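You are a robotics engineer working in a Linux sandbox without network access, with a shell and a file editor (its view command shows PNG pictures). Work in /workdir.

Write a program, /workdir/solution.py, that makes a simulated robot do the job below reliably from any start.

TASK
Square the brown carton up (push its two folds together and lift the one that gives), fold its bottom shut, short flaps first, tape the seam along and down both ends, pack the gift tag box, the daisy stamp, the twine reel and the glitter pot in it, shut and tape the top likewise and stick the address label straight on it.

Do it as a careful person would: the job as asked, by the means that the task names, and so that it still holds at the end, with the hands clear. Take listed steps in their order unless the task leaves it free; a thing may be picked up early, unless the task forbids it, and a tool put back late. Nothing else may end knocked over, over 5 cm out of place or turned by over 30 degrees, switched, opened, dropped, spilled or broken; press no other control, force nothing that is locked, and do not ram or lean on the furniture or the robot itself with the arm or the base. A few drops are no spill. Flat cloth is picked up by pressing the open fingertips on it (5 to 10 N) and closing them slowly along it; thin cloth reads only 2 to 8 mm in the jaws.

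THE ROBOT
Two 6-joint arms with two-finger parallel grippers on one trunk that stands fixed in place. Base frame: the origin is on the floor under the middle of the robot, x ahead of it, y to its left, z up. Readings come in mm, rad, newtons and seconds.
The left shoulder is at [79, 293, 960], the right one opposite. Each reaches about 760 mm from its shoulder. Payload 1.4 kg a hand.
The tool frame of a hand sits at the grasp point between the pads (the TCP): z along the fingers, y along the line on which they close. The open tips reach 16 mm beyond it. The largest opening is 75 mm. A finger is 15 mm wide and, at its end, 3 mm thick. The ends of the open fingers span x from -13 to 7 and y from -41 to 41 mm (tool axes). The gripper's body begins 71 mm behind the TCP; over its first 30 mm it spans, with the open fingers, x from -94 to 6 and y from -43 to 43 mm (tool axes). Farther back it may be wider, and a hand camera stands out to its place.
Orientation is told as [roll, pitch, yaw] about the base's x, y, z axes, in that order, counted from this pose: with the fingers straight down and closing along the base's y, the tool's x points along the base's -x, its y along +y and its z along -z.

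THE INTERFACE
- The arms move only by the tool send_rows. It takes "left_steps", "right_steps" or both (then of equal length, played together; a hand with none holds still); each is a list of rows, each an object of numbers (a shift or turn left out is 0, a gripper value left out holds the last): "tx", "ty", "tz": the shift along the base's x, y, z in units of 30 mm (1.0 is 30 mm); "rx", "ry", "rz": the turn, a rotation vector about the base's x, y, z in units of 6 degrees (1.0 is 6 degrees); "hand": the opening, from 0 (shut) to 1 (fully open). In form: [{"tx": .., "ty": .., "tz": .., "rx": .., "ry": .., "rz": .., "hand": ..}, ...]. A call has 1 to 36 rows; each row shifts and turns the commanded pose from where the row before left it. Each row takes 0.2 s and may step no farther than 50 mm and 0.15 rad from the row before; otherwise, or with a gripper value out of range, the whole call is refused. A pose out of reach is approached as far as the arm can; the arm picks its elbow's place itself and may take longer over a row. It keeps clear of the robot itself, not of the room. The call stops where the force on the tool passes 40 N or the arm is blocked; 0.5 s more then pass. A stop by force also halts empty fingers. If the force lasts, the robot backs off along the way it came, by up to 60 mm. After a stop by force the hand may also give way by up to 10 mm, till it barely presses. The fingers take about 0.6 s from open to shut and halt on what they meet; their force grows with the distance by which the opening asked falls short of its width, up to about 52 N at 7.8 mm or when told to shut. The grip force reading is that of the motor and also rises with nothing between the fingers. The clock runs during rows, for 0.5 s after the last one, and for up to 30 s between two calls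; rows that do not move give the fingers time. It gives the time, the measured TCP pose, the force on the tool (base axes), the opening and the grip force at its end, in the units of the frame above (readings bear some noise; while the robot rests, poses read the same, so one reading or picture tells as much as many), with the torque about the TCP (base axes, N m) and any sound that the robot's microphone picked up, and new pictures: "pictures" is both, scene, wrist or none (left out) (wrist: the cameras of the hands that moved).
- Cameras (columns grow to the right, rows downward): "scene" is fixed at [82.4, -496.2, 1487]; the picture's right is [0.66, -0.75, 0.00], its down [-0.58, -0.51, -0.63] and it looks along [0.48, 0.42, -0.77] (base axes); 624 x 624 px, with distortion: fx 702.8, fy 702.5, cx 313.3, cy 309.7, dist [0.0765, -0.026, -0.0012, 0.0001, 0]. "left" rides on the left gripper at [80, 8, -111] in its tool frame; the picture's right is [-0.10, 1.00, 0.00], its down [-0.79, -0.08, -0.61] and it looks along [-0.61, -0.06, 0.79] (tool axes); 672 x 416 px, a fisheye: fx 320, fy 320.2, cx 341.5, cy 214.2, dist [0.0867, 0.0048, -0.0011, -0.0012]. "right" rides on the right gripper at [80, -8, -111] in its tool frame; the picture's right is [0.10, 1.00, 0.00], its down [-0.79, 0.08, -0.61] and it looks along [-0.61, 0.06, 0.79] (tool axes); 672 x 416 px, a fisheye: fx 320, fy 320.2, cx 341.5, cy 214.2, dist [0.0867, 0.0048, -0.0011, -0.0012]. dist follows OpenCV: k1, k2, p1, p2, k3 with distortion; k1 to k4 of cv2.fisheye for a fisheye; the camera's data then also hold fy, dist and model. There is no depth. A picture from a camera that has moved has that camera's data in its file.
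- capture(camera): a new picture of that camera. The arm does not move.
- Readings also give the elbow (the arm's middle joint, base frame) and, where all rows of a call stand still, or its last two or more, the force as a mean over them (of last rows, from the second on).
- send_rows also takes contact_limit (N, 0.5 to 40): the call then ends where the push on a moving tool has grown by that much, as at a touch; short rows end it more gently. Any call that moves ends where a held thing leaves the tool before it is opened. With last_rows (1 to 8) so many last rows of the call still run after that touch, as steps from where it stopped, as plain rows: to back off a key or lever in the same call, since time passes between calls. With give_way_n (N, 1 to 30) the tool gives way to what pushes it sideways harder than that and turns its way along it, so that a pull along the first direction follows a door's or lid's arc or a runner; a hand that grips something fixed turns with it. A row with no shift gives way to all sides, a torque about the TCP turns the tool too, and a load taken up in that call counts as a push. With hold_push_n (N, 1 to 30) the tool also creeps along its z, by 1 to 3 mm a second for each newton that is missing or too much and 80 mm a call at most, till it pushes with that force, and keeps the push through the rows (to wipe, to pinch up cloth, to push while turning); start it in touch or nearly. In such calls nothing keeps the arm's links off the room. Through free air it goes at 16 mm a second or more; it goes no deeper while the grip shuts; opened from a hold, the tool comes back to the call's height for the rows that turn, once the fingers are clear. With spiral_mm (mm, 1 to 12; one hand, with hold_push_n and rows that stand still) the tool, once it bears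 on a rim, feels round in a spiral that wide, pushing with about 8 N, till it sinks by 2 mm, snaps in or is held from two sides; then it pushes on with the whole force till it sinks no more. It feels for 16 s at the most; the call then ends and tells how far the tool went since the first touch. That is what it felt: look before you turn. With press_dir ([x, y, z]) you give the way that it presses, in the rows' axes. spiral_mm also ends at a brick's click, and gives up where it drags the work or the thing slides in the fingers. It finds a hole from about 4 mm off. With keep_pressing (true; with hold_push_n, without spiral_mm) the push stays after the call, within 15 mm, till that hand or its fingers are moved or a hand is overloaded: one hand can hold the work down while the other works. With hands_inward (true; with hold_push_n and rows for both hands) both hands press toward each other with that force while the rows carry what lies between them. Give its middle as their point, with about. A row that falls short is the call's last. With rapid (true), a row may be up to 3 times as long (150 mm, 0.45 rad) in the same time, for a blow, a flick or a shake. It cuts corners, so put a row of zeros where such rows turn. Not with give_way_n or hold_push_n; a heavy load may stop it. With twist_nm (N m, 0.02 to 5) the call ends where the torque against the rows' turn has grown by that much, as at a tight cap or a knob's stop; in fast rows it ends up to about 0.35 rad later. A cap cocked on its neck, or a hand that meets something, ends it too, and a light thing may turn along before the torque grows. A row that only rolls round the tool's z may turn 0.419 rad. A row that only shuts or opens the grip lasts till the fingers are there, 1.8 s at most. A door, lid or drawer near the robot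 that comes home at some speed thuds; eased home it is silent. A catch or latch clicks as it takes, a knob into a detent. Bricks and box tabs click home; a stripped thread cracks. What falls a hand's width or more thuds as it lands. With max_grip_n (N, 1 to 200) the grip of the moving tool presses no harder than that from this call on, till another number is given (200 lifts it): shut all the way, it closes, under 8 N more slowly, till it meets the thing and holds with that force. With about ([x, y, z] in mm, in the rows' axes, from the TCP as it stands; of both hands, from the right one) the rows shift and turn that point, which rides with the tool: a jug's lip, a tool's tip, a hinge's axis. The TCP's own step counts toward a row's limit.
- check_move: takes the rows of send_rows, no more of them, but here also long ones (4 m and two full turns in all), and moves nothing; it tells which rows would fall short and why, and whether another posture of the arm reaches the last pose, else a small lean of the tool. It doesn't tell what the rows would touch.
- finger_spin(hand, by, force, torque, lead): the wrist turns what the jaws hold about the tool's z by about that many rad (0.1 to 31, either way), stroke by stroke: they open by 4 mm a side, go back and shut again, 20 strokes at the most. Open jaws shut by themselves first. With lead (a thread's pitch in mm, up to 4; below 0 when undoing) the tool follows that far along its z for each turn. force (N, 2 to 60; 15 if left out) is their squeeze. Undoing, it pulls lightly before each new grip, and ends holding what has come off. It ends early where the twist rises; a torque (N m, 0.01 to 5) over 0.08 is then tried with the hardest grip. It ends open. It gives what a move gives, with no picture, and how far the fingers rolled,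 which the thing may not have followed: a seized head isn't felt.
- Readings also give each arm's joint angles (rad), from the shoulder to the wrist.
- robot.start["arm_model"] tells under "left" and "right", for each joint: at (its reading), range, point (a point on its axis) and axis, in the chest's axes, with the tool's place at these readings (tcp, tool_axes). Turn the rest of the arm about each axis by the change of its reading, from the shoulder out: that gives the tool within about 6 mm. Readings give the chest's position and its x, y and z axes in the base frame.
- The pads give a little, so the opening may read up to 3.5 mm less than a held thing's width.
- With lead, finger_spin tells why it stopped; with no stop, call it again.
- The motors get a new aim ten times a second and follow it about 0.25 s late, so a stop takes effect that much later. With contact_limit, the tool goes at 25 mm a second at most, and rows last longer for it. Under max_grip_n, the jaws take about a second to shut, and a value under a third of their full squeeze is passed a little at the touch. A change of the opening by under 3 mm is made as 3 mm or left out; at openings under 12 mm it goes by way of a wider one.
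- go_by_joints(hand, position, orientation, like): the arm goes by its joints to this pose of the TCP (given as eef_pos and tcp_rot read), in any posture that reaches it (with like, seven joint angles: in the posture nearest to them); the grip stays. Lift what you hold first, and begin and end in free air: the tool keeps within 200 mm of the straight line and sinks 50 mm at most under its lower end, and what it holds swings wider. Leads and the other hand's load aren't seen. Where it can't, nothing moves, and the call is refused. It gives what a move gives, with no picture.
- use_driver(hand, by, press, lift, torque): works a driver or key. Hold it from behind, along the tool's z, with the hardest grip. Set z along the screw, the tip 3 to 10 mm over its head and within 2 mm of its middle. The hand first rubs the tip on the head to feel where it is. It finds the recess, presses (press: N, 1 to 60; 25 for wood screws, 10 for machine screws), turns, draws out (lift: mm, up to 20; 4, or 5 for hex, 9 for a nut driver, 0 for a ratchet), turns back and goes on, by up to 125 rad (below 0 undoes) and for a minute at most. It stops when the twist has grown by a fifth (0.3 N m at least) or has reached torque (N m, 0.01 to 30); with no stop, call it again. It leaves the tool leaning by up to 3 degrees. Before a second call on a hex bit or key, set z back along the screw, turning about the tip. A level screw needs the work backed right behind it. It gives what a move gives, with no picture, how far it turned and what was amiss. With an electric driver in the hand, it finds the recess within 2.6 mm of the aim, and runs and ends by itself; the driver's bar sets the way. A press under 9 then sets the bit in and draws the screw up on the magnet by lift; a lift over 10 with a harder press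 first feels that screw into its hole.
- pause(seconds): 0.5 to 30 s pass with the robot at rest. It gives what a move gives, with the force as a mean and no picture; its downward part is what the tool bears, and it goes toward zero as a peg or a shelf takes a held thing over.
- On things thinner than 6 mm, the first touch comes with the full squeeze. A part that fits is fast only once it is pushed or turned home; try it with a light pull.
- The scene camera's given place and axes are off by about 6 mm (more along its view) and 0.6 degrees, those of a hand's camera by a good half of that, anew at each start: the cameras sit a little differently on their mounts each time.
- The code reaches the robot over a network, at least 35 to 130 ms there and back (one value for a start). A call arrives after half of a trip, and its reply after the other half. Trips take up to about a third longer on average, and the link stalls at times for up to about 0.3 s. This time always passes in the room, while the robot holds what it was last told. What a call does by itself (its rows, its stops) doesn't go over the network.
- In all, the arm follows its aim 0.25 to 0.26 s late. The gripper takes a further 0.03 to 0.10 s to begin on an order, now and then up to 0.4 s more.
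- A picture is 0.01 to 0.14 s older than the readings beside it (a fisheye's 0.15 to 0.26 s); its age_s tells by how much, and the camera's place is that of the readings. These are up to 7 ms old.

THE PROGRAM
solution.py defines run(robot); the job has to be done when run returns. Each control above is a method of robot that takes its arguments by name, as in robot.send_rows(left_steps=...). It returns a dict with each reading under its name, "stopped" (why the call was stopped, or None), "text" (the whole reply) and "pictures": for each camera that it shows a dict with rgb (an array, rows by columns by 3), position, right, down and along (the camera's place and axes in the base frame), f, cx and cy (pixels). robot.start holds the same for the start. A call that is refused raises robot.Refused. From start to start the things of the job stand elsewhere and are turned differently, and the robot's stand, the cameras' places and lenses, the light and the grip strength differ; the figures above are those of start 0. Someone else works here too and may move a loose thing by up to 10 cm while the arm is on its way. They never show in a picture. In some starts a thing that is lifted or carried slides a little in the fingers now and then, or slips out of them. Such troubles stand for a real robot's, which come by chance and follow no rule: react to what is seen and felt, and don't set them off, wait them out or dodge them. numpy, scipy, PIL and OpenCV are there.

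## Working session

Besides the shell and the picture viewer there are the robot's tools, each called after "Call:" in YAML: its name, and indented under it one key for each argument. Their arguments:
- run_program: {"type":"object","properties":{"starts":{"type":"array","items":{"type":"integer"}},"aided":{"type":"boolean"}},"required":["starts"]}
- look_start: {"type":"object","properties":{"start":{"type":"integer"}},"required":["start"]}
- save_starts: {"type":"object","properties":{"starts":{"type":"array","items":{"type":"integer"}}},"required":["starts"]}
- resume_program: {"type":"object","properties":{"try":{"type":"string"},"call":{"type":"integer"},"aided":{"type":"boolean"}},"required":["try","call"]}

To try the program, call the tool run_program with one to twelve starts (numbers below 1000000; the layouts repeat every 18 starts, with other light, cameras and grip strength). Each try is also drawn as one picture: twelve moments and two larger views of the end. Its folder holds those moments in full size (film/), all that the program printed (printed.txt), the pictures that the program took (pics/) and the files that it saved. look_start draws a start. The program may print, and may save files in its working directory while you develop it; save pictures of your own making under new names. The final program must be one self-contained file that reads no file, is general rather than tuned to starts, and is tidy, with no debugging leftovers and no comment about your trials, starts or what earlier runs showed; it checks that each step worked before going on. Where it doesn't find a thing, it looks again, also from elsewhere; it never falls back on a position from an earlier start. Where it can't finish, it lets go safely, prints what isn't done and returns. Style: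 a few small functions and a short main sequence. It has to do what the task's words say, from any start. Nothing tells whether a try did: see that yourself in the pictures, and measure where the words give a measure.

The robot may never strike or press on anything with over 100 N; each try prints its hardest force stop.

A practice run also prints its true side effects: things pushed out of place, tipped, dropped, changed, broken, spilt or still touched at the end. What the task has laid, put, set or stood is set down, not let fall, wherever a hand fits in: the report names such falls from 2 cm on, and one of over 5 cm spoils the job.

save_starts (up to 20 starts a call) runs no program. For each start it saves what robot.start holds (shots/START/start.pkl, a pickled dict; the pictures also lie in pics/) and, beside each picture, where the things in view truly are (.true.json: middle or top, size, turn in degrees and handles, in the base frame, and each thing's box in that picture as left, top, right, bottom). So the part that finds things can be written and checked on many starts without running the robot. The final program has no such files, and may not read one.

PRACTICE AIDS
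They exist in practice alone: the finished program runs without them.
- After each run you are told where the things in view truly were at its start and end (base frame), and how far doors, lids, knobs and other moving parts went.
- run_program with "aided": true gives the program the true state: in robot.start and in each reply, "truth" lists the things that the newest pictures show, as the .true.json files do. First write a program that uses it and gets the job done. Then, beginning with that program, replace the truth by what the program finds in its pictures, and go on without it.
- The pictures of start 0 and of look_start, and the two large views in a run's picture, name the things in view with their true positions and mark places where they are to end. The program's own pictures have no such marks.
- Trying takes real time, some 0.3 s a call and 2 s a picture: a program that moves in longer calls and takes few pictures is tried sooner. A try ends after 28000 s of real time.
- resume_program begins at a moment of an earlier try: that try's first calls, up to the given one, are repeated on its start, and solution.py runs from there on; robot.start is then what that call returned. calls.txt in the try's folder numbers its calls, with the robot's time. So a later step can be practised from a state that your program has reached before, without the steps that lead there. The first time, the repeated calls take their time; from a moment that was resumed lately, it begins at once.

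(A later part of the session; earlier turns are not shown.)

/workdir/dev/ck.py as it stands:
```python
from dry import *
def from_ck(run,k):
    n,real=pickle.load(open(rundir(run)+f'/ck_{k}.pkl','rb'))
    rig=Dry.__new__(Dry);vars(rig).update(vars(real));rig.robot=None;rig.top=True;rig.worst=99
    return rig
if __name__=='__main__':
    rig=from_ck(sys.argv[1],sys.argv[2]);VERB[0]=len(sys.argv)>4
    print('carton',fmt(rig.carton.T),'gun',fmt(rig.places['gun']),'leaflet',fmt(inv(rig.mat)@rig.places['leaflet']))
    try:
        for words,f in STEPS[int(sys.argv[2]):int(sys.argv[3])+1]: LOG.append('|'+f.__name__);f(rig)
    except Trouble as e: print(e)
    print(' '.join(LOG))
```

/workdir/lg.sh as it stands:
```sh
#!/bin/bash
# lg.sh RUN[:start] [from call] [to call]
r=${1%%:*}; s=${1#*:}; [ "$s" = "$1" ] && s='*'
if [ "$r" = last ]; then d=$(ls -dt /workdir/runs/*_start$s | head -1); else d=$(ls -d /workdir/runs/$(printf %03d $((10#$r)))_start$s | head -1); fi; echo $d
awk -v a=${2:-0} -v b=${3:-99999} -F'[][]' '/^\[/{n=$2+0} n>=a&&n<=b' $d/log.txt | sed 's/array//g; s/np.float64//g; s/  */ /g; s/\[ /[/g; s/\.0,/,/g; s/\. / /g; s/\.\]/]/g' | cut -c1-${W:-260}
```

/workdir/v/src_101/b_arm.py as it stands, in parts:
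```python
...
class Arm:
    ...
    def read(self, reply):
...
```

```bash
cd /workdir; cat src/y_job.py src/z_run.py; cat dev/harness.py; cat build.sh
```

```text
# ---------------------------------------------------------------- the job

def spots(rig, ideal, heading_at, height, outline=box(-78, 78, -108, 108), footing=vec([-70, 0], [0, -102], [0, 102]), count=14, rightmost=-150):
    """Free places for the carton with its footing on the table, unlike each other, those nearest to an ideal place and heading first."""
    places = apply(rig.mat, [(x, y, 0) for x in range(-190, 101, 10) for y in range(rightmost, 201, 10)])
    turns = vec(0, -12, 12, -24, 24)
    poses = pose(places[:, None], turn(Z, vec(*map(heading_at, places))[:, None] + turns)).reshape(-1, 4, 4)
    rim = np.concatenate([np.linspace(a, b, 6, endpoint=False) for a, b in zip(outline, np.roll(outline, 1, 0))])
    rim, feet = (points @ np.swapaxes(poses[:, :3, :2], 1, 2) + poses[:, None, :3, 3] + 15 * Z for points in (rim, footing))
    free = (apply(inv(rig.mat), feet)[..., 0].min(1) > TABLE_EDGE + 15) & (distances(rim, rig.fixtures(but=["table"])).min(1) > 25)
    costs = (np.linalg.norm(places[:, :2] - ideal, axis=1)[:, None] / 40 + np.abs(turns) / 12).ravel()
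    chosen = []
    for T in poses[free][np.argsort(costs[free])]:
        if len(chosen) < count and not any(within(T, other, 35, 10) for other in chosen):
            chosen.append(T)
    return [pose(height * Z) @ T for T in chosen]


def near_arm(rig):
    return min(rig.arms, key=lambda arm: np.linalg.norm(arm.base - apply(rig.mat, -150 * X)))


def squaring_spots(rig):
    return spots(rig, (400, -80), lambda place: np.mean([arm.bearing(place) for arm in rig.arms]) + 20, HALF[2] + FLAP)


def standing_spots(rig):
    return [T @ pose(R=turn(Z, -rig.carton.shear / 3)) for T in squaring_spots(rig)]


def survey(rig):
    """Finds the things of the job, with the arms out of the way."""
    mat = rig.mat
    rig.places = {"table": mat, "room": mat, "trunk": np.eye(4), "leaflet": mat @ pose(160 * X, turn(Y, 42)),
                  "gun": mat @ pose((0, -320, 29)), "feeder": mat @ pose((70, 310, 75)), "tray": mat @ pose((-105, 320, 0))}
    rig.rest(*rig.arms)
    rig.places["leaflet"] = find_leaflet(rig.look(), mat)
    for name in ("gun", "feeder", "tray", *GOODS):
        rig.places.setdefault(name, rig.places["tray"] @ pose(4 * Z, turn(Z, 90)))
        seek(rig, name)
    rig.places["label"] = rig.places["feeder"]
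    rig.carton = lying(mat @ pose((-55, 60, 0)), FLAT)


def seek(rig, name):
    """Finds a thing with the scene camera, or else with a hand's camera from above."""
    if not find(rig, name):
        poses = pose(rig.places[name][:3, 3], DOWNWARD) @ pose((30, 0, -160))
        arm, plan = rig.either({arm: best(arm, poses[:, None], rig.around(arm), 1, 20 * DOWNWARD[:, 2, 2]) for arm in rig.arms})
        rig.travel(arm, plan[0])
        rig.expect(find(rig, name, arm), f"the {name} was not found")
        rig.rest(arm)


def lay_out(rig):
    """Draws the flat carton to a place where the hands can open it, unless it lies in one."""
    def trial(rig, front):
        rig.carton = lying(front, FLAT)
        open_up(rig)
        stand_up(rig, standing_spots(rig)[0])

    others = [T @ pose(75 * Y) for T in spots(rig, (410, -210), lambda _: heading(rig.mat) / 3, 0, box(-127, 127, -180, 180), vec([-30, -35], [-60, 180]))]
    for _ in range(3):
        front = underside(rig.carton)
        goal = rehearsed(rig, [front] + others, trial, 0.1)
        if within(front, goal, 12, 4):
            break
        drag_flat(rig, goal)
        locate(rig)
        others = [goal]


def erect(rig):
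    locate(rig, shears=UNSQUARED)
    if not rig.carton.stands() and rig.carton.shear < -62:
        if rig.carton.shear < -80:
            lay_out(rig)
        open_up(rig)
        locate(rig, shears=UNSQUARED)
        rig.expect(rig.carton.shear > -62, "the carton did not open")


def stand(rig):
    erect(rig)
    if not rig.carton.stands():
        stand_up(rig, rehearsed(rig, standing_spots(rig), stand_up))
        locate(rig, shears=UNSQUARED[1:])
        rig.expect(rig.carton.stands(), "the carton fell back")


def fold_both_shorts(rig):
    """Folds the short flaps that are still up, the far hand's first."""
    for side in (near_arm(rig).sign, -near_arm(rig).sign):
        if rig.carton.folds["short", side, 1] < 20 and not rig.packed:
            bend(rig, "short", side)
            locate(rig, [("short", side)])
        if rig.carton.folds["short", side, 1] < 76:
            fold_short(rig, side)
            locate(rig, [("short", side)])
            rig.expect(rig.carton.folds["short", side, 1] >= 76, "a short flap sprang back")


def square_up(rig):
    locate(rig, shears=[rig.carton.shear + more for more in (0, -12, 12)])
    if abs(rig.carton.shear) > 5:
        square(rig, rehearsed(rig, squaring_spots(rig), square))
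        locate(rig, shears=range(-24, 17, 8))
        rig.expect(abs(rig.carton.shear) < 5, "the carton did not stay square")


def fold_shorts(rig):
    def trial(rig, spot):
        shift(rig, spot)
        fold_both_shorts(rig)

    locate(rig)
    arm = near_arm(rig)
    options = spots(rig, (400, -80 * arm.sign), lambda place: arm.bearing(place) - 20 * arm.sign, rig.carton.T[2, 3] - TABLE)
    shift(rig, rehearsed(rig, [rig.carton.T] * within(rig.carton.T, options[0], 80, 30) + options, trial, 0.5))
    fold_both_shorts(rig)


def ready_gun(rig):
    """Moves the lying gun till the hand can take it for work."""
    for _ in range(3):
        if plan_work_grip(rig, rig.places["gun"])[1] < 0:
            swing_gun(rig, *gun_berths(rig))


def fold_both_longs(rig):
    for side in (1, -1):
        if rig.carton.folds["long", side, 1] < 22:
            bend(rig, "long", side)
            locate(rig, [("long", side)])
    press_long(rig)


def run_tape(rig):
    lift_gun(rig)
    tape(rig)
    put_back(rig, rig.right)
    rig.rest(rig.right)


def fold_longs(rig):
    def trial(rig, spot):
        shift(rig, spot)
        ready_gun(rig)
        fold_both_longs(rig)
        run_tape(rig)
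        if rig.packed:
            lay_label(rig)

    locate(rig)
    if min(rig.carton.folds["long", side, 1] for side in (1, -1)) < 20:
        shift(rig, rehearsed(rig, spots(rig, (455, -120), lambda place: rig.right.bearing(place) + 27, rig.carton.T[2, 3] - TABLE, count=24, rightmost=-30), trial, 0.8))
    ready_gun(rig)
    fold_both_longs(rig)
    locate(rig, [("long", 1), ("long", -1)])
    rig.expect(min(rig.carton.folds["long", side, 1] for side in (1, -1)) > 40, "a long flap sprang back")


def taped(rig):
    """Whether the seam shows tape from end to end."""
    view = rig.look()
    seam = view.sample(np.float32(coloured(view, (15, 45), (0.62, 1))), apply(rig.carton.T, [[(x, y, TOP) for x in (-10, 10)] for y in range(-95, 96, 10)]))
    note("taped", seam.mean())
    return seam.mean() > 0.7


def tape_end(rig):
    ready_gun(rig)
    locate(rig)
    run_tape(rig)
    locate(rig)
    rig.expect(rig.robot is None or taped(rig), "the tape does not cover the seam")


def turn_over(rig):
    def trial(rig, spot):
        tip_over(rig, spot)
        stand_up(rig, on_bottom(spot))

    locate(rig)
    if rig.carton.folds["long", 1, 1] > 45:
        rig.turning_spot = rehearsed(rig, spots(rig, (470, -90), lambda place: rig.right.bearing(place) + 42, 78, box(-60, 135, -108, 108), vec([-55, 0], [0, -102], [0, 102])), trial, 0.5)
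        tip_over(rig, rig.turning_spot)
        locate(rig)
    if not rig.carton.stands():
        stand_up(rig, on_bottom(rig.turning_spot))
        locate(rig)
    rig.expect(rig.carton.stands() and rig.carton.folds["long", 1, 1] < 45, "the carton did not turn over")


def pack_goods(rig):
    def trial(rig, spot):
        shift(rig, spot)
        for name in [name for name in GOODS if name not in rig.packed]:
            pack(rig, near_arm(rig), name)

    arm = near_arm(rig)
    locate(rig)
    if not rig.packed:
        shift(rig, rehearsed(rig, spots(rig, (425, -215 * arm.sign), arm.bearing, TOP), trial, 0.8))
    for name in [name for name in GOODS if name not in rig.packed]:
        locate(rig)
        find(rig, name)
        pack(rig, arm, name)


def return_gun(rig):
    seek(rig, "gun")
    home, offsets = rig.homes["gun"], vec(*itertools.product((0, -15, -28, 15), (0, -15, 15), (0, -10, -18, 10)))
    for _ in range(3):
        if not within(rig.places["gun"], home, 40, 24):
            swing_gun(rig, home @ flat_pose(*offsets.T, 0), np.abs(offsets).sum(1) / 5)
    rig.expect(within(rig.places["gun"], home, 40, 24), "the tape gun is not back in its place")


def stick_label(rig):
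    locate(rig)
    seek(rig, "feeder")
    lay_label(rig)
    locate(rig)
    rig.places["label"] = rig.carton.T @ LABEL_PLACE
    rig.expect(find(rig, "label", reach=60), "the label is not on the carton")
    note("label at", apply(inv(rig.carton.T), rig.places["label"][:3, 3]), heading(inv(rig.carton.T) @ rig.places["label"]))
    smooth_down(rig, rig.places.pop("label"))
    snap(rig, "labelled")


STEPS = [("measure the cameras and arms", calibrate), ("find the things", survey), ("open the carton", erect), ("stand it up", stand),
         ("square it", square_up), ("fold the bottom's short flaps", fold_shorts),
         ("fold the bottom's long flaps", fold_longs), ("tape the bottom", tape_end), ("turn the carton over", turn_over),
         ("pack the goods", pack_goods), ("fold the top's short flaps", fold_shorts), ("fold the top's long flaps", fold_longs),
         ("tape the top", tape_end), ("stick the label on", stick_label), ("put the tape gun back", return_gun)]


def withdraw(rig):
    """Sets down what the hands hold, lets go and takes the arms out of the way."""
    for arm in rig.arms:
        try:
            arm.accept()
            if arm.load and arm.width > 10:
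                put_back(rig, arm)
            elif arm.load:
                rig.places[arm.load] = pose((arm.goal - arm.taken_at)[:3, 3] * (1, 1, 0)) @ arm.taken_at @ inv(arm.grip)
            arm.unload()
            rig.grip({arm: min(arm.width / 75 + 0.3, 1)}, max_grip_n=200)
            if rig.places:
                rig.move({arm: lifted(arm.goal)}, speed=15)
                rig.rest(arm)
        except Trouble as trouble:
            print(f"The {arm.side} arm could not withdraw: {trouble}.")


def persist(rig, step, tries=4):
    """Does a step, and begins it anew if something goes wrong. Tells whether it was done."""
    for _ in range(tries):
        try:
            step(rig)
            return True
        except Trouble as trouble:
            print(f"Trouble: {trouble}.")
            troubled(rig, trouble)
            withdraw(rig)
    return False


def run(robot):
    rig = Rig(robot)
    for k, (_, step) in enumerate(STEPS):
        if not persist(rig, step):
            print("Not done:", ", ".join(words for words, _ in STEPS[k:]) + ".")
            if rig.homes and step is not return_gun:
                persist(rig, return_gun, 1)
            return
    print("The carton is packed, taped and labelled.")


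# ---- development harness
import pickle, json, os, time, traceback, sys, types, base64
np.set_printoptions(precision=1, suppress=True, linewidth=200)
MOD = sys.modules['job'] = types.ModuleType('job')
for _n, _c in list(globals().items()):
    if isinstance(_c, type) and _c.__module__ == __name__:
        _c.__module__ = 'job'; setattr(MOD, _n, _c)
class Counted:
    def __init__(self, robot, n=0):
        self._r, self.n, self.start, self.Refused, self.last, self.t = robot, n, robot.start, robot.Refused, robot.start, 0
    def __getattr__(self, name):
        f = getattr(self._r, name)
        def g(**kw):
            self.n += 1
            r = f(**kw)
            self.last = r; self.t = r.get('t', self.t)
            with open('trace.txt', 'a') as o:
                o.write(f"{self.n} t={self.t} {name} {[(k, len(v) if 'steps' in k else v) for k, v in kw.items()]} {where()} stopped={r.get('stopped')} " + ' '.join(f"{s[0].upper()} {r.get(s+'_eef_pos')} F{r.get(s+'_wrist_force')} w{r.get(s+'_gripper_width')}" for s in ('left', 'right') if s+'_steps' in kw) + ' ' + ' | '.join(l for l in r['text'].split('\n') if not any(l.startswith(w) for w in ('t:', 'left_', 'right_', 'chest', 'left joints allow', 'right joints allow', 'taken'))) + '\n')
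            if 'truth' in r:
                with open('truth.pkl', 'ab') as o: pickle.dump((self.n, self.t, r['truth']), o)
            return r
        return g
def where():
    f, names = sys._getframe(2), []
    while f and f.f_code.co_name not in ('persist', 'run'):
        if f.f_code.co_name not in ('play', 'follow', 'go', 'g', 'note', '<lambda>', '<dictcomp>', '<listcomp>', 'adopt', 'choose', 'either'): names.append(f.f_code.co_name)
        f = f.f_back
    return '/'.join(names[::-1])
ROBOT, DEPTH, T0 = [None], [0], time.time()
def note(*a):
    if DEPTH[0] and a[0] != 'rehearsed': return
    if a and isinstance(a[0], str) and a[0] in ('plan', 'STOPPED'): a = (*a, where())
    with open('log.txt', 'a') as o:
        print(f'[{ROBOT[0].n}]', *a, file=o)
_rehearsed = rehearsed
def rehearsed(*a, **k):
    DEPTH[0] += 1
    try: return _rehearsed(*a, **k)
    finally: DEPTH[0] -= 1
def real(f):
    def g(rig, *a, **k):
        if rig.robot is not None:
            try: return f(rig, *a, **k)
            except Exception: note('HOOK FAILED', traceback.format_exc())
    return g
_take = Rig.take
def take(rig, reply):
    _take(rig, reply)
    try:
        for a in rig.arms:
            t = a.load and {t['name']: t for t in reply.get('truth', [])}.get(TRUE.get(a.load, a.load))
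            if t:
                with open('held.pkl', 'ab') as o: pickle.dump((rig.robot.n, a.load, a.now(), a.grip, a.width, t), o)
    except Exception: pass
Rig.take = take
def checkpoint(rig, name):
    r, rig.robot = rig.robot, None
    reply, rig.reply = rig.reply, None
    pickle.dump((r.n, rig), open(f'ck_{name}.pkl', 'wb'))
    rig.robot, rig.reply = r, reply
    note('CHECKPOINT', name, 't', r.t, 'real %.0f cpu %.0f' % (time.time() - T0, time.process_time()))
def begin(robot):
    if not CK:
        ROBOT[0] = Counted(robot)
        return Rig(ROBOT[0])
    n, rig = pickle.loads(base64.b64decode(CK))
    rig.robot = ROBOT[0] = Counted(robot, n)
    fresh = Rig(ROBOT[0])
    for k, v in vars(fresh).items(): vars(rig).setdefault(k, v)
    for a in rig.arms:
        for k, v in vars(fresh.left).items(): vars(a).setdefault(k, v)
    rig.take(rig.robot.pause(seconds=0.5))
    return rig
def things(rig):
    return {t['name'].replace('brown carton ', ''): t for t in rig.robot.last.get('truth', [])}
def angles_of(T):
    return ' '.join(f"{''.join(w[0] for w in n.split()[:2])}{t['now']:.0f}" for n, t in sorted(T.items(), key=lambda i: i[0].split()[1:]) if 'now' in t and abs(t['now']) > 2 and n not in ('right wall', 'back wall'))
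def keep(rig, view, name, **more):
    d = dict(vars(view)); d['rgb'] = cv2.imencode('.png', view.rgb[..., ::-1])[1]; d['clear'] = cv2.imencode('.png', np.uint8(view.clear * 255))[1]
    pickle.dump(dict(view=d, truth=things(rig), carton=rig.carton, places=rig.places, arms={a.side: (a.now(), a.q, a.width) for a in rig.arms}, **more), open(f'v_{rig.robot.n:04d}_{name}.pkl', 'wb'))
@real
def snap(rig, name, arm=None):
    if SNAPS or name == 'trouble':
        keep(rig, rig.look(arm), name)
    brief(rig, name)
@real
def brief(rig, *more):
    T = things(rig); c = T.get('brown carton')
    note('   ', *([vec(*c['centre']), c['yaw'], c['tilt']] if c else []), angles_of(T), *more)
@real
def gunlog(rig):
    R = rig.right; G = inv(rig.carton.T) @ R.now() @ inv(R.grip)
    brief(rig, 'roller', apply(G, ROLLER), 'th %.0f' % (np.degrees(np.arctan2(G[2, 0], G[1, 0])) % 360), 'F', R.force, rig.sounds[-60:].replace('heard:', ''))
TRUE = {'gun': 'blue tape gun', 'feeder': 'address label', 'label': 'address label', 'tray': 'picking tray'}
@real
def noted(rig, name, view, place, score):
    t = things(rig).get(TRUE.get(name, name))
    keep(rig, view, 'find_' + name.split()[-1], thing=name, place=place, score=score)
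    note('find', name, 'hand' if view.fisheye else 'scene', 'score %.2f' % score, 'moved', gap(rig.places[name], place), *(['err', place[:2, 3] - t['centre'][:2], '%.1f' % wrap(heading(place) - t['yaw'], 90)] if t else []))
@real
def located(rig, view, seen):
    T = things(rig); c = T.get('brown carton')
    keep(rig, view, 'carton', seen=seen)
    errs = []
    if c:
        errs = ['err', min([seen.wall('long', s)[:3, 3] - c['centre'] for s in (1, -1)], key=np.linalg.norm), '%.1f' % wrap(np.degrees(np.arctan2(seen.T[1, 1], seen.T[0, 1])) - c['yaw'], 180), 'tilt', c['tilt']]
    note('located', seen.T[:3, 3], 'shear %.1f' % seen.shear, 'moved', gap(rig.carton.T, seen.T), *errs, 'flaps', vec(*[seen.folds[k, s, 1] for k, s in PANELS]), angles_of(T))
@real
def troubled(rig, trouble):
    note('TROUBLE', trouble, '/'.join(f.name for f in traceback.extract_tb(trouble.__traceback__)))
    snap(rig, 'trouble')
    rig.troubles = vars(rig).get('troubles', 0) + 1
    if rig.troubles > MOST_TROUBLES: raise SystemExit
def drive(robot):
    rig = begin(robot)
    try:
        for k, (words, step) in enumerate(STEPS):
            if vars(rig).get('stage', 0) <= k <= STOP:
                rig.stage = k
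                checkpoint(rig, str(k)); note('=====', words)
                if not persist(rig, step):
                    note('GAVE UP', words); print('GAVE UP', k, words); return
                rig.stage = k + 1
        checkpoint(rig, str(rig.stage)); note('ALL DONE'); print('done up to', rig.stage)
    except SystemExit: print('exit at', rig.stage)
    except Exception:
        note('CRASH', traceback.format_exc()); print('CRASH', rig.stage, traceback.format_exc()[-300:])
run, STOP, SNAPS, MOST_TROUBLES = drive, 99, True, 4
#!/bin/bash
# usage: build.sh experiment [checkpoint file]
cd /workdir; cat src/[a-y]*.py dev/harness.py $1 > solution.py
if [ -n "$2" ]; then echo "CK = '$(base64 -w0 $2)'" >> solution.py; grep "CHECKPOINT $(basename $2 .pkl | cut -c4-) " $(dirname $2)/log.txt; else echo "CK = ''" >> solution.py; fi
python3 -m py_compile solution.py
```

```bash
cd /workdir; ls runs | grep ^101; W=220 ./lg.sh 101:31 | grep -v "fit\|CHECKP\|approach\| [lr] \[" | cut -c1-220 | sed -n 1,110p
```

```text
101_start18
101_start19
101_start20
101_start21
101_start22
101_start26
101_start27
101_start28
101_start30
101_start31
101_start33
101_start35
/workdir/runs/101_start31
[0] ===== measure the cameras and arms
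[28] cells [0 0] [-6125.1 -4627.4 0 ]
[28] left 8 8 [-0 -0.6 0.3 0 0.8 0.2] [0.1 -2.7 -7.5] [2 -1.2 -0.7]
[41] STOPPED short [([44.1, 23.9])] calibrate
[55] cells [0 0] [-3319 -2989.6 0 ]
[55] right 8 6 [-0.2 -0.6 0.3 2.3 -1 -0.5] [1.7 -3.4 -1.2] [9 5.8 -1.7]
[56] ===== find the things
[60] find gun scene score 0.82 moved [38.7 3.7]
[61] find feeder scene score 0.95 moved [23.3 7.9] err [-0.7 1.8] 1.1
[62] find tray scene score 0.64 moved [16 18.2] err [0.4 1 ] -0.2
[63] find gift tag box scene score 0.83 moved [53 1.5] err [0.9 -0.6] -1.7
[64] find daisy stamp scene score 0.86 moved [59.7 1 ] err [-0.6 1.3] -1.2
[65] find twine reel scene score 0.86 moved [60.7 0 ] err [-0.4 1.6] -0.2
[66] find glitter pot scene score 0.62 moved [62.3 0 ] err [-1.5 3.6] -0.2
[66] ===== open the carton
[67] located [515.2 155.4 748.4] shear -85.0 moved [8.7 6.9] err [-3 3.5 -0.2] -0.1 tilt 0 flaps [0 0 0 0] 
[67] rehearsed trial [3] 0.2
[67] plan left 106.6 6.6 erect/lay_out/drag_flat
[91] located [486.1 42.3 748.4] shear -85.0 moved [18.9 13.6] err [-2.4 4.4 -0.3] -0.4 tilt 0 flaps [0 0 0 0] 
[91] rehearsed trial [1] 0.2
[91] plan left 106.2 6.2 erect/lay_out/drag_flat
[115] located [484.9 41.9 748.4] shear -85.0 moved [17.9 13.5] err [-2.5 4.1 -0.2] -0.6 tilt 0 flaps [0 0 0 0] 
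[115] rehearsed trial [1] 0.2
[115] plan left 106.2 6.2 erect/lay_out/drag_flat
[139] located [483.7 41.4 748.4] shear -85.0 moved [16.8 13.3] err [-2.5 4.8 -0.2] -0.7 tilt 0 flaps [0 0 0 0] 
[139] plan right 76.8 5.5 erect/open_up/plan_opening
[139] plan left 99.7 0.2 erect/open_up/plan_opening
[139] strength 29.0 14.0 -0.2801664995932354 -0.17364817766693028
[139] plan right 0 -1.7 erect/open_up
[149] [447 112 742] -62.0 0 open [-12.1 14.2 12.2] [6.7 -12.8 -1.7] 370.6
[150] [448 111 745] -62.0 1 open [-10.9 15.1 12.9] [9.1 -12.8 -2 ] 370.5
[151] [449 112 759] -61.0 10 open [-10.1 14.5 11.8] [1.2 -14.1 0.3] 368.0
[152] [450 110 748] -61.0 3 open [-10.9 14.9 11.7] [6.1 -11.9 2.5] 371.6
[153] [450 112 760] -61.0 10 open [-10.2 15.2 12.5] [8.1 -13.4 -1.2] 368.5
[154] [450 110 748] -61.0 3 open [-9.8 14.9 12.1] [7 -11.7 0.2] 371.4
[155] [449 111 760] -61.0 10 open [-9.2 11.6 11.8] [0.9 -15 1 ] 369.0
[156] [451 109 748] -61.0 3 open [-9.1 14.1 10.9] [5.3 -11.7 1.8] 370.4
[157] [450 110 760] -61.0 10 open [-10.2 14.9 12.8] [8.3 -13.4 0.8] 369.3
[158] [450 108 742] -62.0 0 open [2.9 0.3 -2.2] [3.6 0.1 -0.3] 384.1
[159] TROUBLE the carton's folds did not give persist/erect/open_up/expect
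[160] [450 108 742] -62.0 0 trouble
[167] located [482.1 44 751.1] shear -83.0 moved [4 0.9] err [-3 3.6 -0.3] -0.5 tilt 0 flaps [0 0 0 0] 
[167] rehearsed trial [3] 0.2
[167] plan left 106.3 6.3 erect/lay_out/drag_flat
[190] located [480.6 34.6 751.1] shear -83.0 moved [9.5 7.3] err [-2.3 4.1 -0.2] -0.7 tilt 0 flaps [0 0 0 0] 
[190] rehearsed trial [1] 0.2
[190] plan left 106.4 6.4 erect/lay_out/drag_flat
[214] located [480.4 33.7 751.1] shear -83.0 moved [8.8 6.5] err [-2.5 3.6 -0.2] -0.5 tilt 0 flaps [0 0 0 0] 
[214] rehearsed trial [1] 0.2
[214] plan left 106.3 6.3 erect/lay_out/drag_flat
[238] located [480.4 32.9 751.1] shear -83.0 moved [8.3 5.7] err [-2.6 4.1 -0.2] -0.3 tilt 0 flaps [0 0 0 0] 
[238] plan right 80.8 5.1 erect/open_up/plan_opening
[238] plan left 99.8 0.2 erect/open_up/plan_opening
[238] strength 29.0 16.0 -0.26200263022938486 -0.1736481776669303
[238] plan right 0 -1.3 erect/open_up
[247] [452 108 743] -68.0 0 open [-8.8 15 10.8] [9.5 -12.1 -2.4] 370.3
[248] [452 106 743] -68.0 1 open [-8.8 16.9 8.8] [7.2 -15.6 -1.3] 370.2
[249] [453 106 758] -68.0 9 open [-8.7 15.7 9.7] [6 -15.7 1.4] 368.3
[250] [455 105 746] -67.0 2 open [-7.8 14.8 8.7] [3.7 -13.8 2.3] 369.9
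[251] [454 106 759] -67.0 9 open [-8.5 15.4 9.5] [6.8 -16 0.3] 368.7
[252] [455 104 746] -67.0 2 lw2 open [-7.8 14.2 9.6] [5 -13.6 2.5] 370.3
[253] [454 105 758] -67.0 9 lw2 open [-8 15.4 9.3] [7.1 -17.4 0.3] 368.7
[254] [455 104 746] -67.0 2 lw2 open [-7.6 14.6 9.8] [6.3 -13.2 2.3] 371.0
[255] [455 105 758] -67.0 9 lw2 open [-7.1 16 9.1] [3.9 -18 1.2] 368.4
[256] [454 103 742] -68.0 0 open [-0.6 -2 -0.9] [-5.7 -1.8 1.3] 384.8
[257] TROUBLE the carton's folds did not give persist/erect/open_up/expect
[258] [454 103 742] -68.0 0 trouble
[265] located [480.2 35.9 751.5] shear -82.7 moved [3.1 0.7] err [-1.7 3.8 -0.2] -0.5 tilt 0 flaps [0 0 0 0] 
[265] rehearsed trial [3] 0.2
[265] plan left 106.4 6.4 erect/lay_out/drag_flat
[288] located [480.5 33.6 751.5] shear -82.7 moved [8.8 4.9] err [-2.4 3.2 -0.2] -1.1 tilt 0 flaps [0 0 0 0] 
[288] rehearsed trial [1] 0.2
[288] plan left 106.2 6.2 erect/lay_out/drag_flat
[316] located [480.3 33.6 751.5] shear -82.7 moved [8.6 4.9] err [-1.6 3.2 -0.3] -1.1 tilt 0 flaps [0 0 0 0] 
[316] rehearsed trial [1] 0.2
[316] plan left 106.2 6.2 erect/lay_out/drag_flat
[344] located [480.2 33.6 751.5] shear -82.7 moved [8.5 4.8] err [-1.7 3.2 -0.2] -1.2 tilt 0 flaps [0 0 0 0] 
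[344] plan right 81.3 5.3 erect/open_up/plan_opening
[344] plan left 99.8 0.2 erect/open_up/plan_opening
[344] strength 29.0 16.0 -0.2620026302293848 -0.1736481776669303
[344] plan right 0 -1.3 erect/open_up
[354] [454 108 742] -69.0 0 open [-7 14.3 8.8] [9.7 -12.3 -2.8] 370.6
[355] [455 107 743] -68.0 1 open [-9 15.7 10.4] [7.6 -14.5 -1.6] 369.9
[356] [456 108 758] -68.0 9 open [-7.6 16.1 9.4] [7.9 -15.7 -0.4] 367.7
[357] [457 107 746] -67.0 3 open [-9.1 15.1 9.4] [4.8 -14.3 2.2] 370.6
[358] [457 108 758] -67.0 9 open [-7.3 15.9 9.6] [8 -14.7 0.1] 368.8
[359] [457 106 746] -67.0 2 open [-8 15.1 9.7] [4.2 -13.7 1.7] 370.5
[360] [457 107 758] -67.0 9 lw2 open [-7.1 14.5 9.7] [2.2 -17.9 0.2] 369.0
[361] [458 106 746] -67.0 2 lw2 open [-7.1 13.4 9.1] [5.9 -13.3 2.5] 370.0
[362] [457 107 758] -67.0 9 lw2 open [-7 16.9 9.7] [6.4 -16.4 -0.9] 369.2
[363] [456 105 742] -68.0 0 open [2 -0.8 -2.3] [-6.7 -2 0.8] 386.8
[364] TROUBLE the carton's folds did not give persist/erect/open_up/expect
[365] [456 105 742] -68.0 0 trouble
[372] located [482 37.7 751.4] shear -82.8 moved [4.6 1.5] err [-1.8 3.7 -0.2] -0.6 tilt 0 flaps [0 0 0 0] 
[372] rehearsed trial [3] 0.2
[372] plan left 106.3 6.3 erect/lay_out/drag_flat
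[398] located [475.9 29.6 751.4] shear -82.8 moved [2.8 2.6] err [-2.2 3.2 -0.2] -0.4 tilt 0 flaps [0 0 0 0] 
[398] rehearsed trial [1] 0.2
[398] plan right 83.4 6.0 erect/open_up/plan_opening
[398] plan left 99.8 0.2 erect/open_up/plan_opening
[398] strength 29.0 17.0 -0.2801664995932354 -0.17364817766693033
[398] plan right 0 -1.1 erect/open_up
[408] [452 106 742] -72.0 0 open [-10.3 15.9 10.2] [11.2 -12.5 -3.1] 370.7
[409] [454 106 745] -71.0 2 open [-9.3 18 9.8] [7.1 -15.3 -0.5] 371.2
[410] [454 107 758] -71.0 9 open [-8.3 17.1 10.6] [5.7 -16.6 0.3] 369.2
[411] [455 106 747] -71.0 3 open [-8.1 18.1 10.2] [3.6 -14.5 2.4] 370.7
[412] [454 106 758] -71.0 9 open [-8.1 17.5 11 ] [5 -17.3 0.7] 369.8
[413] [455 105 746] -71.0 3 open [-8.5 16.4 11.3] [4.9 -14.1 1.6] 370.5
[414] [454 105 758] -71.0 9 open [-8.1 16.4 10.4] [6.4 -17.7 0.3] 368.7
```

```bash
cd /workdir; for s in 18 21 26 35; do grep "label at\|taped\|ALL DONE\|CHECKPOINT 15" runs/101_start$s/log.txt; done; cat dev/t87.py; cat dev/t90.py; cat dev/t85.py
```

```text
[396] taped 1.0
[932] taped 1.0
[961] label at [34.9  0.8 53. ] -88.6509541474559
[994] CHECKPOINT 15 t 1974.9 real 3207 cpu 298
[994] ALL DONE
[436] taped 1.0
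[941] taped 1.0
[975] label at [33.7  0.2 53. ] -88.56715187481964
[992] CHECKPOINT 15 t 1966.4 real 3303 cpu 268
[992] ALL DONE
[415] taped 1.0
[851] taped 1.0
[878] label at [30.9  1.  53. ] -89.57273098547377
[916] CHECKPOINT 15 t 1819.8 real 3059 cpu 278
[916] ALL DONE
[413] taped 1.0
[869] taped 1.0
[904] label at [33.7 -0.6 53. ] -91.29011515802806
[935] CHECKPOINT 15 t 1781.8 real 2997 cpu 247
[935] ALL DONE
from common import *
g=load();globals().update({k:v for k,v in g.items() if k[:2]!='__'})
for d in sorted(glob.glob('/workdir/runs/101_start*')):
    v=View(pic(sorted(glob.glob(d+'/pics/*scene.png'))[1])); v.tint(balance([v]))
    m=find_mat(v); marks=grid_marks(v,m,3)
    print(d[-7:],m[:2,3].round(),'%.1f'%heading(m),'camera moved',(v.T-v.told)[:3,3].round(1),gap(v.T,v.told).round(1),len(marks[0]),'%.2f'%line_errors(v,v.T,*marks).std())
from ck import *
rig=from_ck('101:28',11); rig.rest(*rig.arms)
def mark(rig,side,fine=False,top=56):
    carton,kind=rig.carton,'long'
    angles, folded = vec(0, 0, 20, 40, top, 32, 32), carton.moved()
    folded.folds[kind, side, 1] = angles
    places = list(itertools.product(range(-60, 61, 30), range(-50, 51, 10),[61]))
    places += [(end * a, end * yaw,h) for end in (1, -1) for yaw in range(0, 101, 5 if fine else 10) for a in ((92,100) if fine else (92,)) for h in ((61,68,50) if fine else (61,))]
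    opts=[(a,y,h,r) for a,y,h in places for r in (0,180)]
    grips = np.array([pose((along, 0, h), turn(Y, yaw) @ turn(X, 180) @ turn(Z, roll)) for along, yaw,h,roll in opts])
    back=25 if fine else 45
    paths = carton.flap(kind, side, angles) @ grips[:, None] @ pose(-np.r_[back+10*fine, np.zeros(5), back+10*fine][:, None] * Z)
    blocks = rig.fixtures(*folded.blocks(but=[(kind, side, 1)]))
    out=[]
    for arm in rig.arms:
        m=rate(arm,paths,blocks,np.r_[0.45, 0.45, 0, 0, 0, 0.35, 0.35]); out.append((m.max(),arm.side[0],opts[m.argmax()]))
    return '%5.1f %s%-18s'%max(out)
for z in (793,867):
  for x,y,h in ((430,-124,49),(400,-156,62),(400,-120,55),(400,-80,60),(440,-160,50),(480,-50,58)):
    c=rig.carton; c.T=flat_pose(x,y,h,z)
    for k in c.folds:
        if k[2]==-1: c.folds[k]=90*(z<800)
    o=[]
    for fine in (False,True):
      for first in (1,-1):
        c.folds['long',1,1]=c.folds['long',-1,1]=0
        a=mark(rig,first,fine); c.folds['long',first,1]=32; o.append(a+mark(rig,-first,fine))
    print(x,y,h,z,'\n   ',' | '.join(o[:2]),'\n   ',' | '.join(o[2:]))
from dry import *
s=int(sys.argv[1])
rig=setup(s); vars(rig).update(pickle.load(open(f'/tmp/dry_{s}_6.pkl','rb')))
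M=inv(rig.mat); c=rig.carton; z=c.T[2,3]
rig.rest(*rig.arms)
def mark(t,f):
    t.worst=99
    try: f(t); return '%5.1f'%t.worst
    except Trouble as e: return '%5.0f@%s'%(t.worst,[x.name for x in traceback.extract_tb(e.__traceback__)][2][:9])
def taping(t):
    t.places.pop('gun'); t.right.goal=pose(t.right.base,turn(Z,t.right.bearing(t.carton.T[:3,3])-35))@pose((330,0,-40),DOWN); hold_gun(t.right,WORK_GRIP); tape(t)
for x in (-160,-130,-100):
  for y in range(-60,161,30):
    p=apply(rig.mat,(x,y,0))
    for more in (5,17,29,41):
        T=flat_pose(p[0],p[1],rig.right.bearing(p)+more,z)
        def fresh(longs=None):
            t=trial(rig,-2.5); t.carton.T=T
            if longs: t.carton.folds['long',1,1]=t.carton.folds['long',-1,1]=longs
            return t
        t0=time.time()
        a=mark(fresh(),lambda t:bend(t,'long',1)); b=mark(fresh(),lambda t:bend(t,'long',-1))
        pr=mark(fresh(32),press_long); tp=mark(fresh(52),taping)
        try: n=len(gun_berths(fresh())[0])
        except Trouble: n=0
        print(x,y,more,'matyaw %.0f'%heading(M@T),'base',fmt(T),'| bend',a,b,'| press',pr,'| tape',tp,'| berths',n,'t%.0f'%(time.time()-t0),flush=True)
```

```bash
cd /workdir; W=220 ./lg.sh 101:31 414 | grep -v "fit\|CHECKP\|approach\| [lr] \[" | cut -c1-200 | sed -n 1,70p; grep -n "^7[0-9] \|^8[0-9] " runs/101_start31/trace.txt | cut -c1-260 | head -30
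```

```text
/workdir/runs/101_start31
[414] [454 105 758] -71.0 9 open [-8.1 16.4 10.4] [6.4 -17.7 0.3] 368.7
[415] [456 104 742] -70.0 0 lw10 open [-6.8 15.6 10.9] [4.8 -13.6 4.4] 369.2
[416] [456 104 742] -71.0 0 lw28 open [-6.1 16.6 9.8] [7.8 -13.1 2 ] 360.3
[417] [457 92 746] -70.0 2 lw54 open [-1 8.1 -3 ] [2.4 -7.2 1.4] 333.2
[418] [471 48 754] -71.0 6 lw104 open [-0.4 2.5 1.9] [-3.9 -5 -0.4] 239.7
[419] [471 47 753] -72.0 6 lw41 open [0.1 0.5 0.8] [1 0.5 1.6] 391.0
[421] located [487.4 -4.8 791.3] shear -49.8 moved [5.3 1 ] err [-1.4 3.8 -0.2] -0.3 tilt 0 flaps [0 0 0 0] lw40
[421] ===== stand it up
[422] located [487.4 -4.7 791.2] shear -49.8 moved [0.1 0 ] err [-1.4 3.8 -0.2] -0.3 tilt 0 flaps [0 0 0 0] lw40
[422] rehearsed stand_up [0] 4.8
[422] plan left 95.4 4.8 stand/stand_up
[430] pinched [2.7]
[431] [402 -8 861] -51.0 72 bb-5 lw46 raised [2.2 -4.1 5.4]
[432] [431 16 866] -51.0 90 bb11 rb-6 lw46 stood [3.4 -1.5 -2.5]
[436] located [507.9 13.9 867 ] shear -44.5 moved [8.7 1 ] err [-1.3 4 1 ] -0.3 tilt 90 flaps [0 0 0 0] lw45
[436] ===== square it
[437] located [507.9 13.9 867 ] shear -44.5 moved [0 0] err [-1.3 4 1 ] -0.3 tilt 90 flaps [0 0 0 0] lw45
[437] rehearsed square [2] 4.5
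[437] plan left 95.3 5.8 square_up/square
[437] plan right 95.8 4.5 square_up/square
[447] pinched [2.7, 2.7]
[457] located [538.8 -4.8 867 ] shear -1.2 moved [2.3 0 ] err [-2.1 3 1 ] -0.5 tilt 90 flaps [0 0 0 0] 
[457] ===== fold the bottom's short flaps
[458] located [538.8 -4.9 867 ] shear -1.2 moved [0 0] err [-2.1 3 1 ] -0.5 tilt 90 flaps [0 0 0 0] 
[458] rehearsed trial [8] 0.4
[458] plan left 101.6 7.6 fold_shorts/shift/hold
[465] pinched [2.3]
[473] TROUBLE the carton is not to be seen as it should stand persist/fold_shorts/shift/locate/expect
[474] [390 147 866] -90.0 90 lw72 trouble
[482] TROUBLE the carton is not to be seen as it should stand persist/fold_shorts/locate/expect
[483] [390 147 866] -90.0 90 lw72 trouble
70:70 t=112.4 send_rows [('left_steps', 1)] erect/lay_out/drag_flat/approach/travel/move stopped=None L [514.2, 157.1, 814.9] F[4.5, -2.8, 0.8] w74.9 
71:71 t=112.4 capture [('camera', 'scene')] erect/lay_out/drag_flat/approach/look stopped=None  
72:72 t=115.1 send_rows [('left_steps', 6)] erect/lay_out/drag_flat/move stopped=None L [511.7, 156.8, 767.6] F[-0.2, 0.5, 2.7] w74.9 
73:73 t=116.5 send_rows [('left_steps', 4)] erect/lay_out/drag_flat/work stopped=None L [511.9, 157.8, 765.0] F[-3.7, 0.7, 14.4] w74.9 
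74:74 t=117.4 send_rows [('left_steps', 1)] erect/lay_out/drag_flat/work stopped=None L [512.1, 158.0, 764.8] F[-2.5, -1.0, 15.2] w74.9 
75:75 t=118.2 send_rows [('left_steps', 1)] erect/lay_out/drag_flat/work stopped=None L [512.1, 158.0, 764.5] F[-7.7, 2.2, 16.8] w74.5 
76:76 t=119.7 send_rows [('left_steps', 4)] erect/lay_out/drag_flat/work stopped=None L [510.8, 141.4, 764.7] F[0.1, 5.6, 14.6] w74.9 
77:77 t=120.5 send_rows [('left_steps', 1)] erect/lay_out/drag_flat/work stopped=None L [510.3, 138.3, 764.4] F[4.2, 5.4, 17.0] w74.9 
78:78 t=121.3 send_rows [('left_steps', 1)] erect/lay_out/drag_flat/work stopped=None L [508.8, 132.9, 764.2] F[2.6, 7.1, 17.3] w74.9 
79:79 t=122.8 send_rows [('left_steps', 4)] erect/lay_out/drag_flat/work stopped=None L [499.9, 94.1, 764.5] F[1.5, 7.9, 15.9] w74.9 
80:80 t=123.8 send_rows [('left_steps', 1)] erect/lay_out/drag_flat/work stopped=None L [499.5, 93.7, 764.4] F[-3.2, 9.9, 16.1] w74.9 
81:81 t=124.7 send_rows [('left_steps', 1)] erect/lay_out/drag_flat/work stopped=None L [499.6, 93.4, 764.5] F[-3.7, 9.6, 16.5] w74.9 
82:82 t=126.1 send_rows [('left_steps', 4)] erect/lay_out/drag_flat/work stopped=None L [489.1, 60.0, 765.3] F[3.8, 3.8, 15.4] w74.9 
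83:83 t=127.0 send_rows [('left_steps', 1)] erect/lay_out/drag_flat/work stopped=None L [488.8, 60.0, 765.0] F[1.5, 5.5, 16.2] w74.9 
84:84 t=127.8 send_rows [('left_steps', 1)] erect/lay_out/drag_flat/work stopped=None L [488.7, 59.8, 765.0] F[0.7, 7.0, 17.3] w74.9 
85:85 t=129.3 send_rows [('left_steps', 4)] erect/lay_out/drag_flat/work stopped=None L [478.0, 31.9, 765.1] F[2.2, 6.2, 16.2] w74.9 
86:86 t=130.1 send_rows [('left_steps', 1)] erect/lay_out/drag_flat/work stopped=None L [478.0, 31.7, 765.2] F[4.7, 3.3, 17.2] w74.9 
87:87 t=131.0 send_rows [('left_steps', 1)] erect/lay_out/drag_flat/work stopped=None L [477.8, 31.7, 765.0] F[0.7, 8.2, 16.5] w74.9 
88:88 t=133.8 send_rows [('left_steps', 11)] erect/lay_out/drag_flat stopped=None L [482.0, 37.4, 811.7] F[-0.6, 0.2, -1.8] w74.9 
89:89 t=141.8 send_rows [('left_steps', 36)] erect/lay_out/drag_flat/rest/travel stopped=None L [285.7, 438.1, 1023.8] F[-1.1, 0.6, -0.5] w74.9 
```

```bash
cd /workdir; python3 - <<'E'
import glob,re,collections
R=collections.defaultdict(list)
for f in glob.glob('runs/*_start*/log.txt'):
    run=int(f.split('/')[1].split('_')[0])
    m=re.findall(r'\[(\d+)\] CHECKPOINT (\d+) t ([\d.]+) real (\d+) cpu (\d+)',open(f).read())
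    if len(m)>1:
        a,b=m[0],m[-1]
        R[run].append((int(b[0])-int(a[0]),float(b[2])-float(a[2]),int(b[3])-int(a[3]),int(b[4])-int(a[4])))
for run in sorted(R)[-22:]:
    x=max(R[run],key=lambda r:r[1])
    print(run,len(glob.glob('runs/%03d_start*'%run)),x,'%.2f'%(x[2]/max(x[1],1)))
E
grep -h -A1 "drag_flat$" runs/10[01]_start*/log.txt | grep -v plan | head -5; for d in runs/10[01]_start*; do grep -A12 "erect/lay_out/drag_flat$" $d/log.txt | grep located | cut -c1-100 | sed "s|^|${d:5} |" | head -3; done
```

```text
89 4 (140, 237.9, 324, 32) 1.36
93 4 (275, 480.3, 680, 82) 1.42
94 6 (478, 799.0, 959, 107) 1.20
95 12 (1050, 1968.9, 2849, 248) 1.45
96 12 (163, 330.0, 511, 60) 1.55
100 12 (1105, 2326.6, 4262, 333) 1.83
101 12 (994, 1974.9, 3207, 298) 1.62
[104]   fit 18 [(-87, np.int64(150), np.int64(7))]
--
[71]   fit 18 [(-86, np.int64(198), np.int64(1))]
--
[114]   fit 18 [(-86, np.int64(182), np.int64(4))]
100_start0 [123] located [ 416.6 -209.5  746.3] shear -86.6 moved [6.1 2.3] flaps [0. 0. 0. 0.] 
100_start1 [88] located [ 401.  -185.8  746.4] shear -86.5 moved [11.5  8.1] err [-3.3 -2.  -0.2] -0.0 tilt 0 f
100_start1 [131] located [ 405.5 -190.1  746.4] shear -86.5 moved [5.4 1.1] err [-3.1 -1.5 -0.2] -0.0 tilt 0 fl
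100_start1 [182] located [ 408.3 -184.4  746.4] shear -86.5 moved [8.3 1.3] err [-3.1 -1.8 -0.3] -0.2 tilt 0 fl
100_start10 [85] located [ 385.1 -200.4  747.7] shear -85.5 moved [16.4  0.6] err [-4.8 -7.9 -0.3] -0.4 tilt 0 f
100_start10 [103] located [ 390.9 -201.4  747.7] shear -85.5 moved [10.8  0.3] err [-4.5 -7.9 -0.2] -0.7 tilt 0 
100_start10 [153] located [ 400.6 -198.9  746.4] shear -86.5 moved [8.6 1.1] err [-3.8 -6.3 -0.2] 0.1 tilt 0 fla
100_start12 [99] located [ 387.1 -117.7  746.4] shear -86.5 moved [10.8  4.7] err [14.6  1.7 -0.2] -0.8 tilt 0 f
100_start12 [123] located [ 388.5 -117.   746.4] shear -86.5 moved [9.6 4.5] err [14.7  1.3 -0.2] -0.6 tilt 0 fl
100_start12 [147] located [ 389.8 -116.5  746.4] shear -86.5 moved [8.5 4.4] err [14.9  1.8 -0.2] -0.6 tilt 0 fl
100_start15 [155] located [ 418.5 -218.6  746.4] shear -86.5 moved [4.6 2.9] err [-2.3  4.9 -0.2] -0.2 tilt 0 fl
100_start3 [152] located [ 417.5 -168.7  746.4] shear -86.5 moved [16.4  1.7] err [ 8.9  3.9 -0.3] 0.2 tilt 0 f
100_start3 [206] located [ 400.5 -167.5  746.4] shear -86.5 moved [9.8 1.2] err [ 9.1  4.1 -0.2] -0.2 tilt 0 fl
100_start4 [90] located [ 434.9 -206.4  746.4] shear -86.5 moved [29.4  7.7] err [14.  -0.3 -0.2] -0.9 tilt 0 f
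100_start4 [142] located [ 416.1 -197.2  747.8] shear -85.5 moved [16.8  1.4] err [14.1 -0.8 -0.2] -0.6 tilt 0 
100_start7 [91] located [ 442.  -201.   746.4] shear -86.5 moved [28.1  9.5] err [10.8  6.5 -0.2] -0.7 tilt 0 f
101_start19 [90] located [ 382.4 -178.2  746.4] shear -86.5 moved [5.1 2.2] err [ 1.9 27.9 -0.2] 0.2 tilt 0 flap
101_start21 [90] located [ 395.9 -171.5  746.4] shear -86.5 moved [5.8 2.1] err [-2.   5.  -0.2] -0.3 tilt 0 fla
101_start22 [95] located [ 434.4 -195.   751.9] shear -82.4 moved [43.5 18.3] err [-20.4   6.8  -0.2] -0.3 tilt 
101_start27 [90] located [ 405.1 -162.6  746.4] shear -86.5 moved [19.   9.9] flaps [0. 0. 0. 0.] 
101_start28 [86] located [ 389.2 -193.6  746.4] shear -86.5 moved [13.5  0.4] err [-2.4  3.  -0.2] 0.5 tilt 0 fl
101_start30 [91] located [ 395.  -102.6  746.4] shear -86.5 moved [19.  17.9] err [-0.2  7.6 -0.2] 0.1 tilt 0 fl
101_start30 [134] located [402.1 -95.6 748.4] shear -85.0 moved [13.8 10.2] err [-2.3  5.8 -0.2] -0.2 tilt 0 fla
101_start30 [158] located [403.3 -97.5 748.4] shear -85.0 moved [11.8  8.4] err [-2.5  5.8 -0.2] -0.4 tilt 0 fla
101_start31 [91] located [486.1  42.3 748.4] shear -85.0 moved [18.9 13.6] err [-2.4  4.4 -0.3] -0.4 tilt 0 flap
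101_start31 [115] located [484.9  41.9 748.4] shear -85.0 moved [17.9 13.5] err [-2.5  4.1 -0.2] -0.6 tilt 0 fla
101_start31 [139] located [483.7  41.4 748.4] shear -85.0 moved [16.8 13.3] err [-2.5  4.8 -0.2] -0.7 tilt 0 fla
101_start33 [95] located [ 414.2 -210.9  746.4] shear -86.5 moved [5.9 0.6] err [ 5.3 14.7 -0.2] -0.3 tilt 0 fla
```

```bash
cd /workdir/dev; python3 sc.py 101:31/473 2>&1 | tail -3; cat sc.py | head -30; grep -n "^46[5-9] \|^47[0-3] " ../runs/101_start31/trace.txt | cut -c1-220
```

```text
    r,c=a.split('/');v=loadview(g,glob.glob(rundir(r)+'/v_%04d_*'%int(c))[0]);c0=v.info['carton']
                                  ~~~~~~~~~~~~~~~~~~~~~~~~~~~~~~~~~~~~~~~^^^
IndexError: list index out of range
"""sc.py RUN:start/call ... : refit the carton in saved views, and draw it"""
from common import *
g=load();globals().update({k:v for k,v in g.items() if k[:2]!='__'});ims=[]
g['note']=lambda *a:print(*a)
for a in sys.argv[1:]:
    r,c=a.split('/');v=loadview(g,glob.glob(rundir(r)+'/v_%04d_*'%int(c))[0]);c0=v.info['carton']
    print(a);im=v.rgb.copy()
    seen=sight_carton(v,c0,UNSQUARED if c0.shear<-20 else None)
    for cc,col in ((c0,(255,0,0)),(seen,(0,255,0))):
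        if cc:
            b=cc.blocks();o,p,_,_=outline(v,b)
            for px in v.project(on_blocks(b,o,p)): im[int(np.clip(px[1],0,623)),int(np.clip(px[0],0,623))]=col
    if seen: print('  ',seen.T[:3,3].round(),round(seen.shear))
    m=np.dstack([tan(v)*200,(v.clear<.5)*90,tan(v)*200]).astype(np.uint8)
    cv2.putText(im,a,(5,170),0,.6,(255,255,0),2)
    ims.append(cv2.resize(np.hstack([im[150:,80:560],m[150:,80:560]]),None,fx=.75,fy=.75,interpolation=cv2.INTER_AREA))
save('a',grid(ims,2))
465:465 t=1005.3 send_rows [('left_steps', 5)] fold_shorts/shift/hold/pinch/grip stopped=None L [503.8, 95.4, 964.8] F[0.8, -1.5, 2.4] w2.3 
466:466 t=1008.8 send_rows [('left_steps', 14)] fold_shorts/shift stopped=None L [465.3, 231.0, 966.2] F[3.5, -1.7, 0.4] w2.3 
467:467 t=1009.7 send_rows [('left_steps', 1)] fold_shorts/shift/work stopped=None L [465.3, 231.2, 966.2] F[3.4, -1.2, -0.2] w2.3 
468:468 t=1010.6 send_rows [('left_steps', 1)] fold_shorts/shift/release stopped=None L [465.3, 231.2, 966.2] F[3.9, -1.3, -0.3] w2.3 
469:469 t=1012.0 send_rows [('left_steps', 3)] fold_shorts/shift/release/grip stopped=None L [465.1, 231.2, 966.0] F[4.0, -1.4, 0.3] w37.4 
470:470 t=1013.4 send_rows [('left_steps', 4)] fold_shorts/shift/release/move stopped=None L [450.5, 236.4, 1019.7] F[1.2, -0.6, -2.0] w37.4 
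471:471 t=1013.4 capture [('camera', 'scene')] fold_shorts/shift/locate/look stopped=None  
472:472 t=1020.1 send_rows [('left_steps', 16)] fold_shorts/shift/locate/rest/travel stopped=None L [231.1, 443.3, 1035.2] F[2.8, 0.7, 0.7] w37.4 
473:473 t=1020.1 capture [('camera', 'scene')] fold_shorts/shift/locate/look stopped=None  
```

```bash
cd /workdir/dev; python3 sc.py 101:31/474 101:31/458 2>&1 | tail -8
```

```text
101:31/474
  fit 18 [(-4, np.int64(129), np.int64(166))]
  fit 114 [(-4, np.int64(129), np.int64(166)), (2, np.int64(210), np.int64(132))]
101:31/458
  fit 18 [(-1, np.int64(316), np.int64(18))]
   [539.  -5. 867.] -1
```

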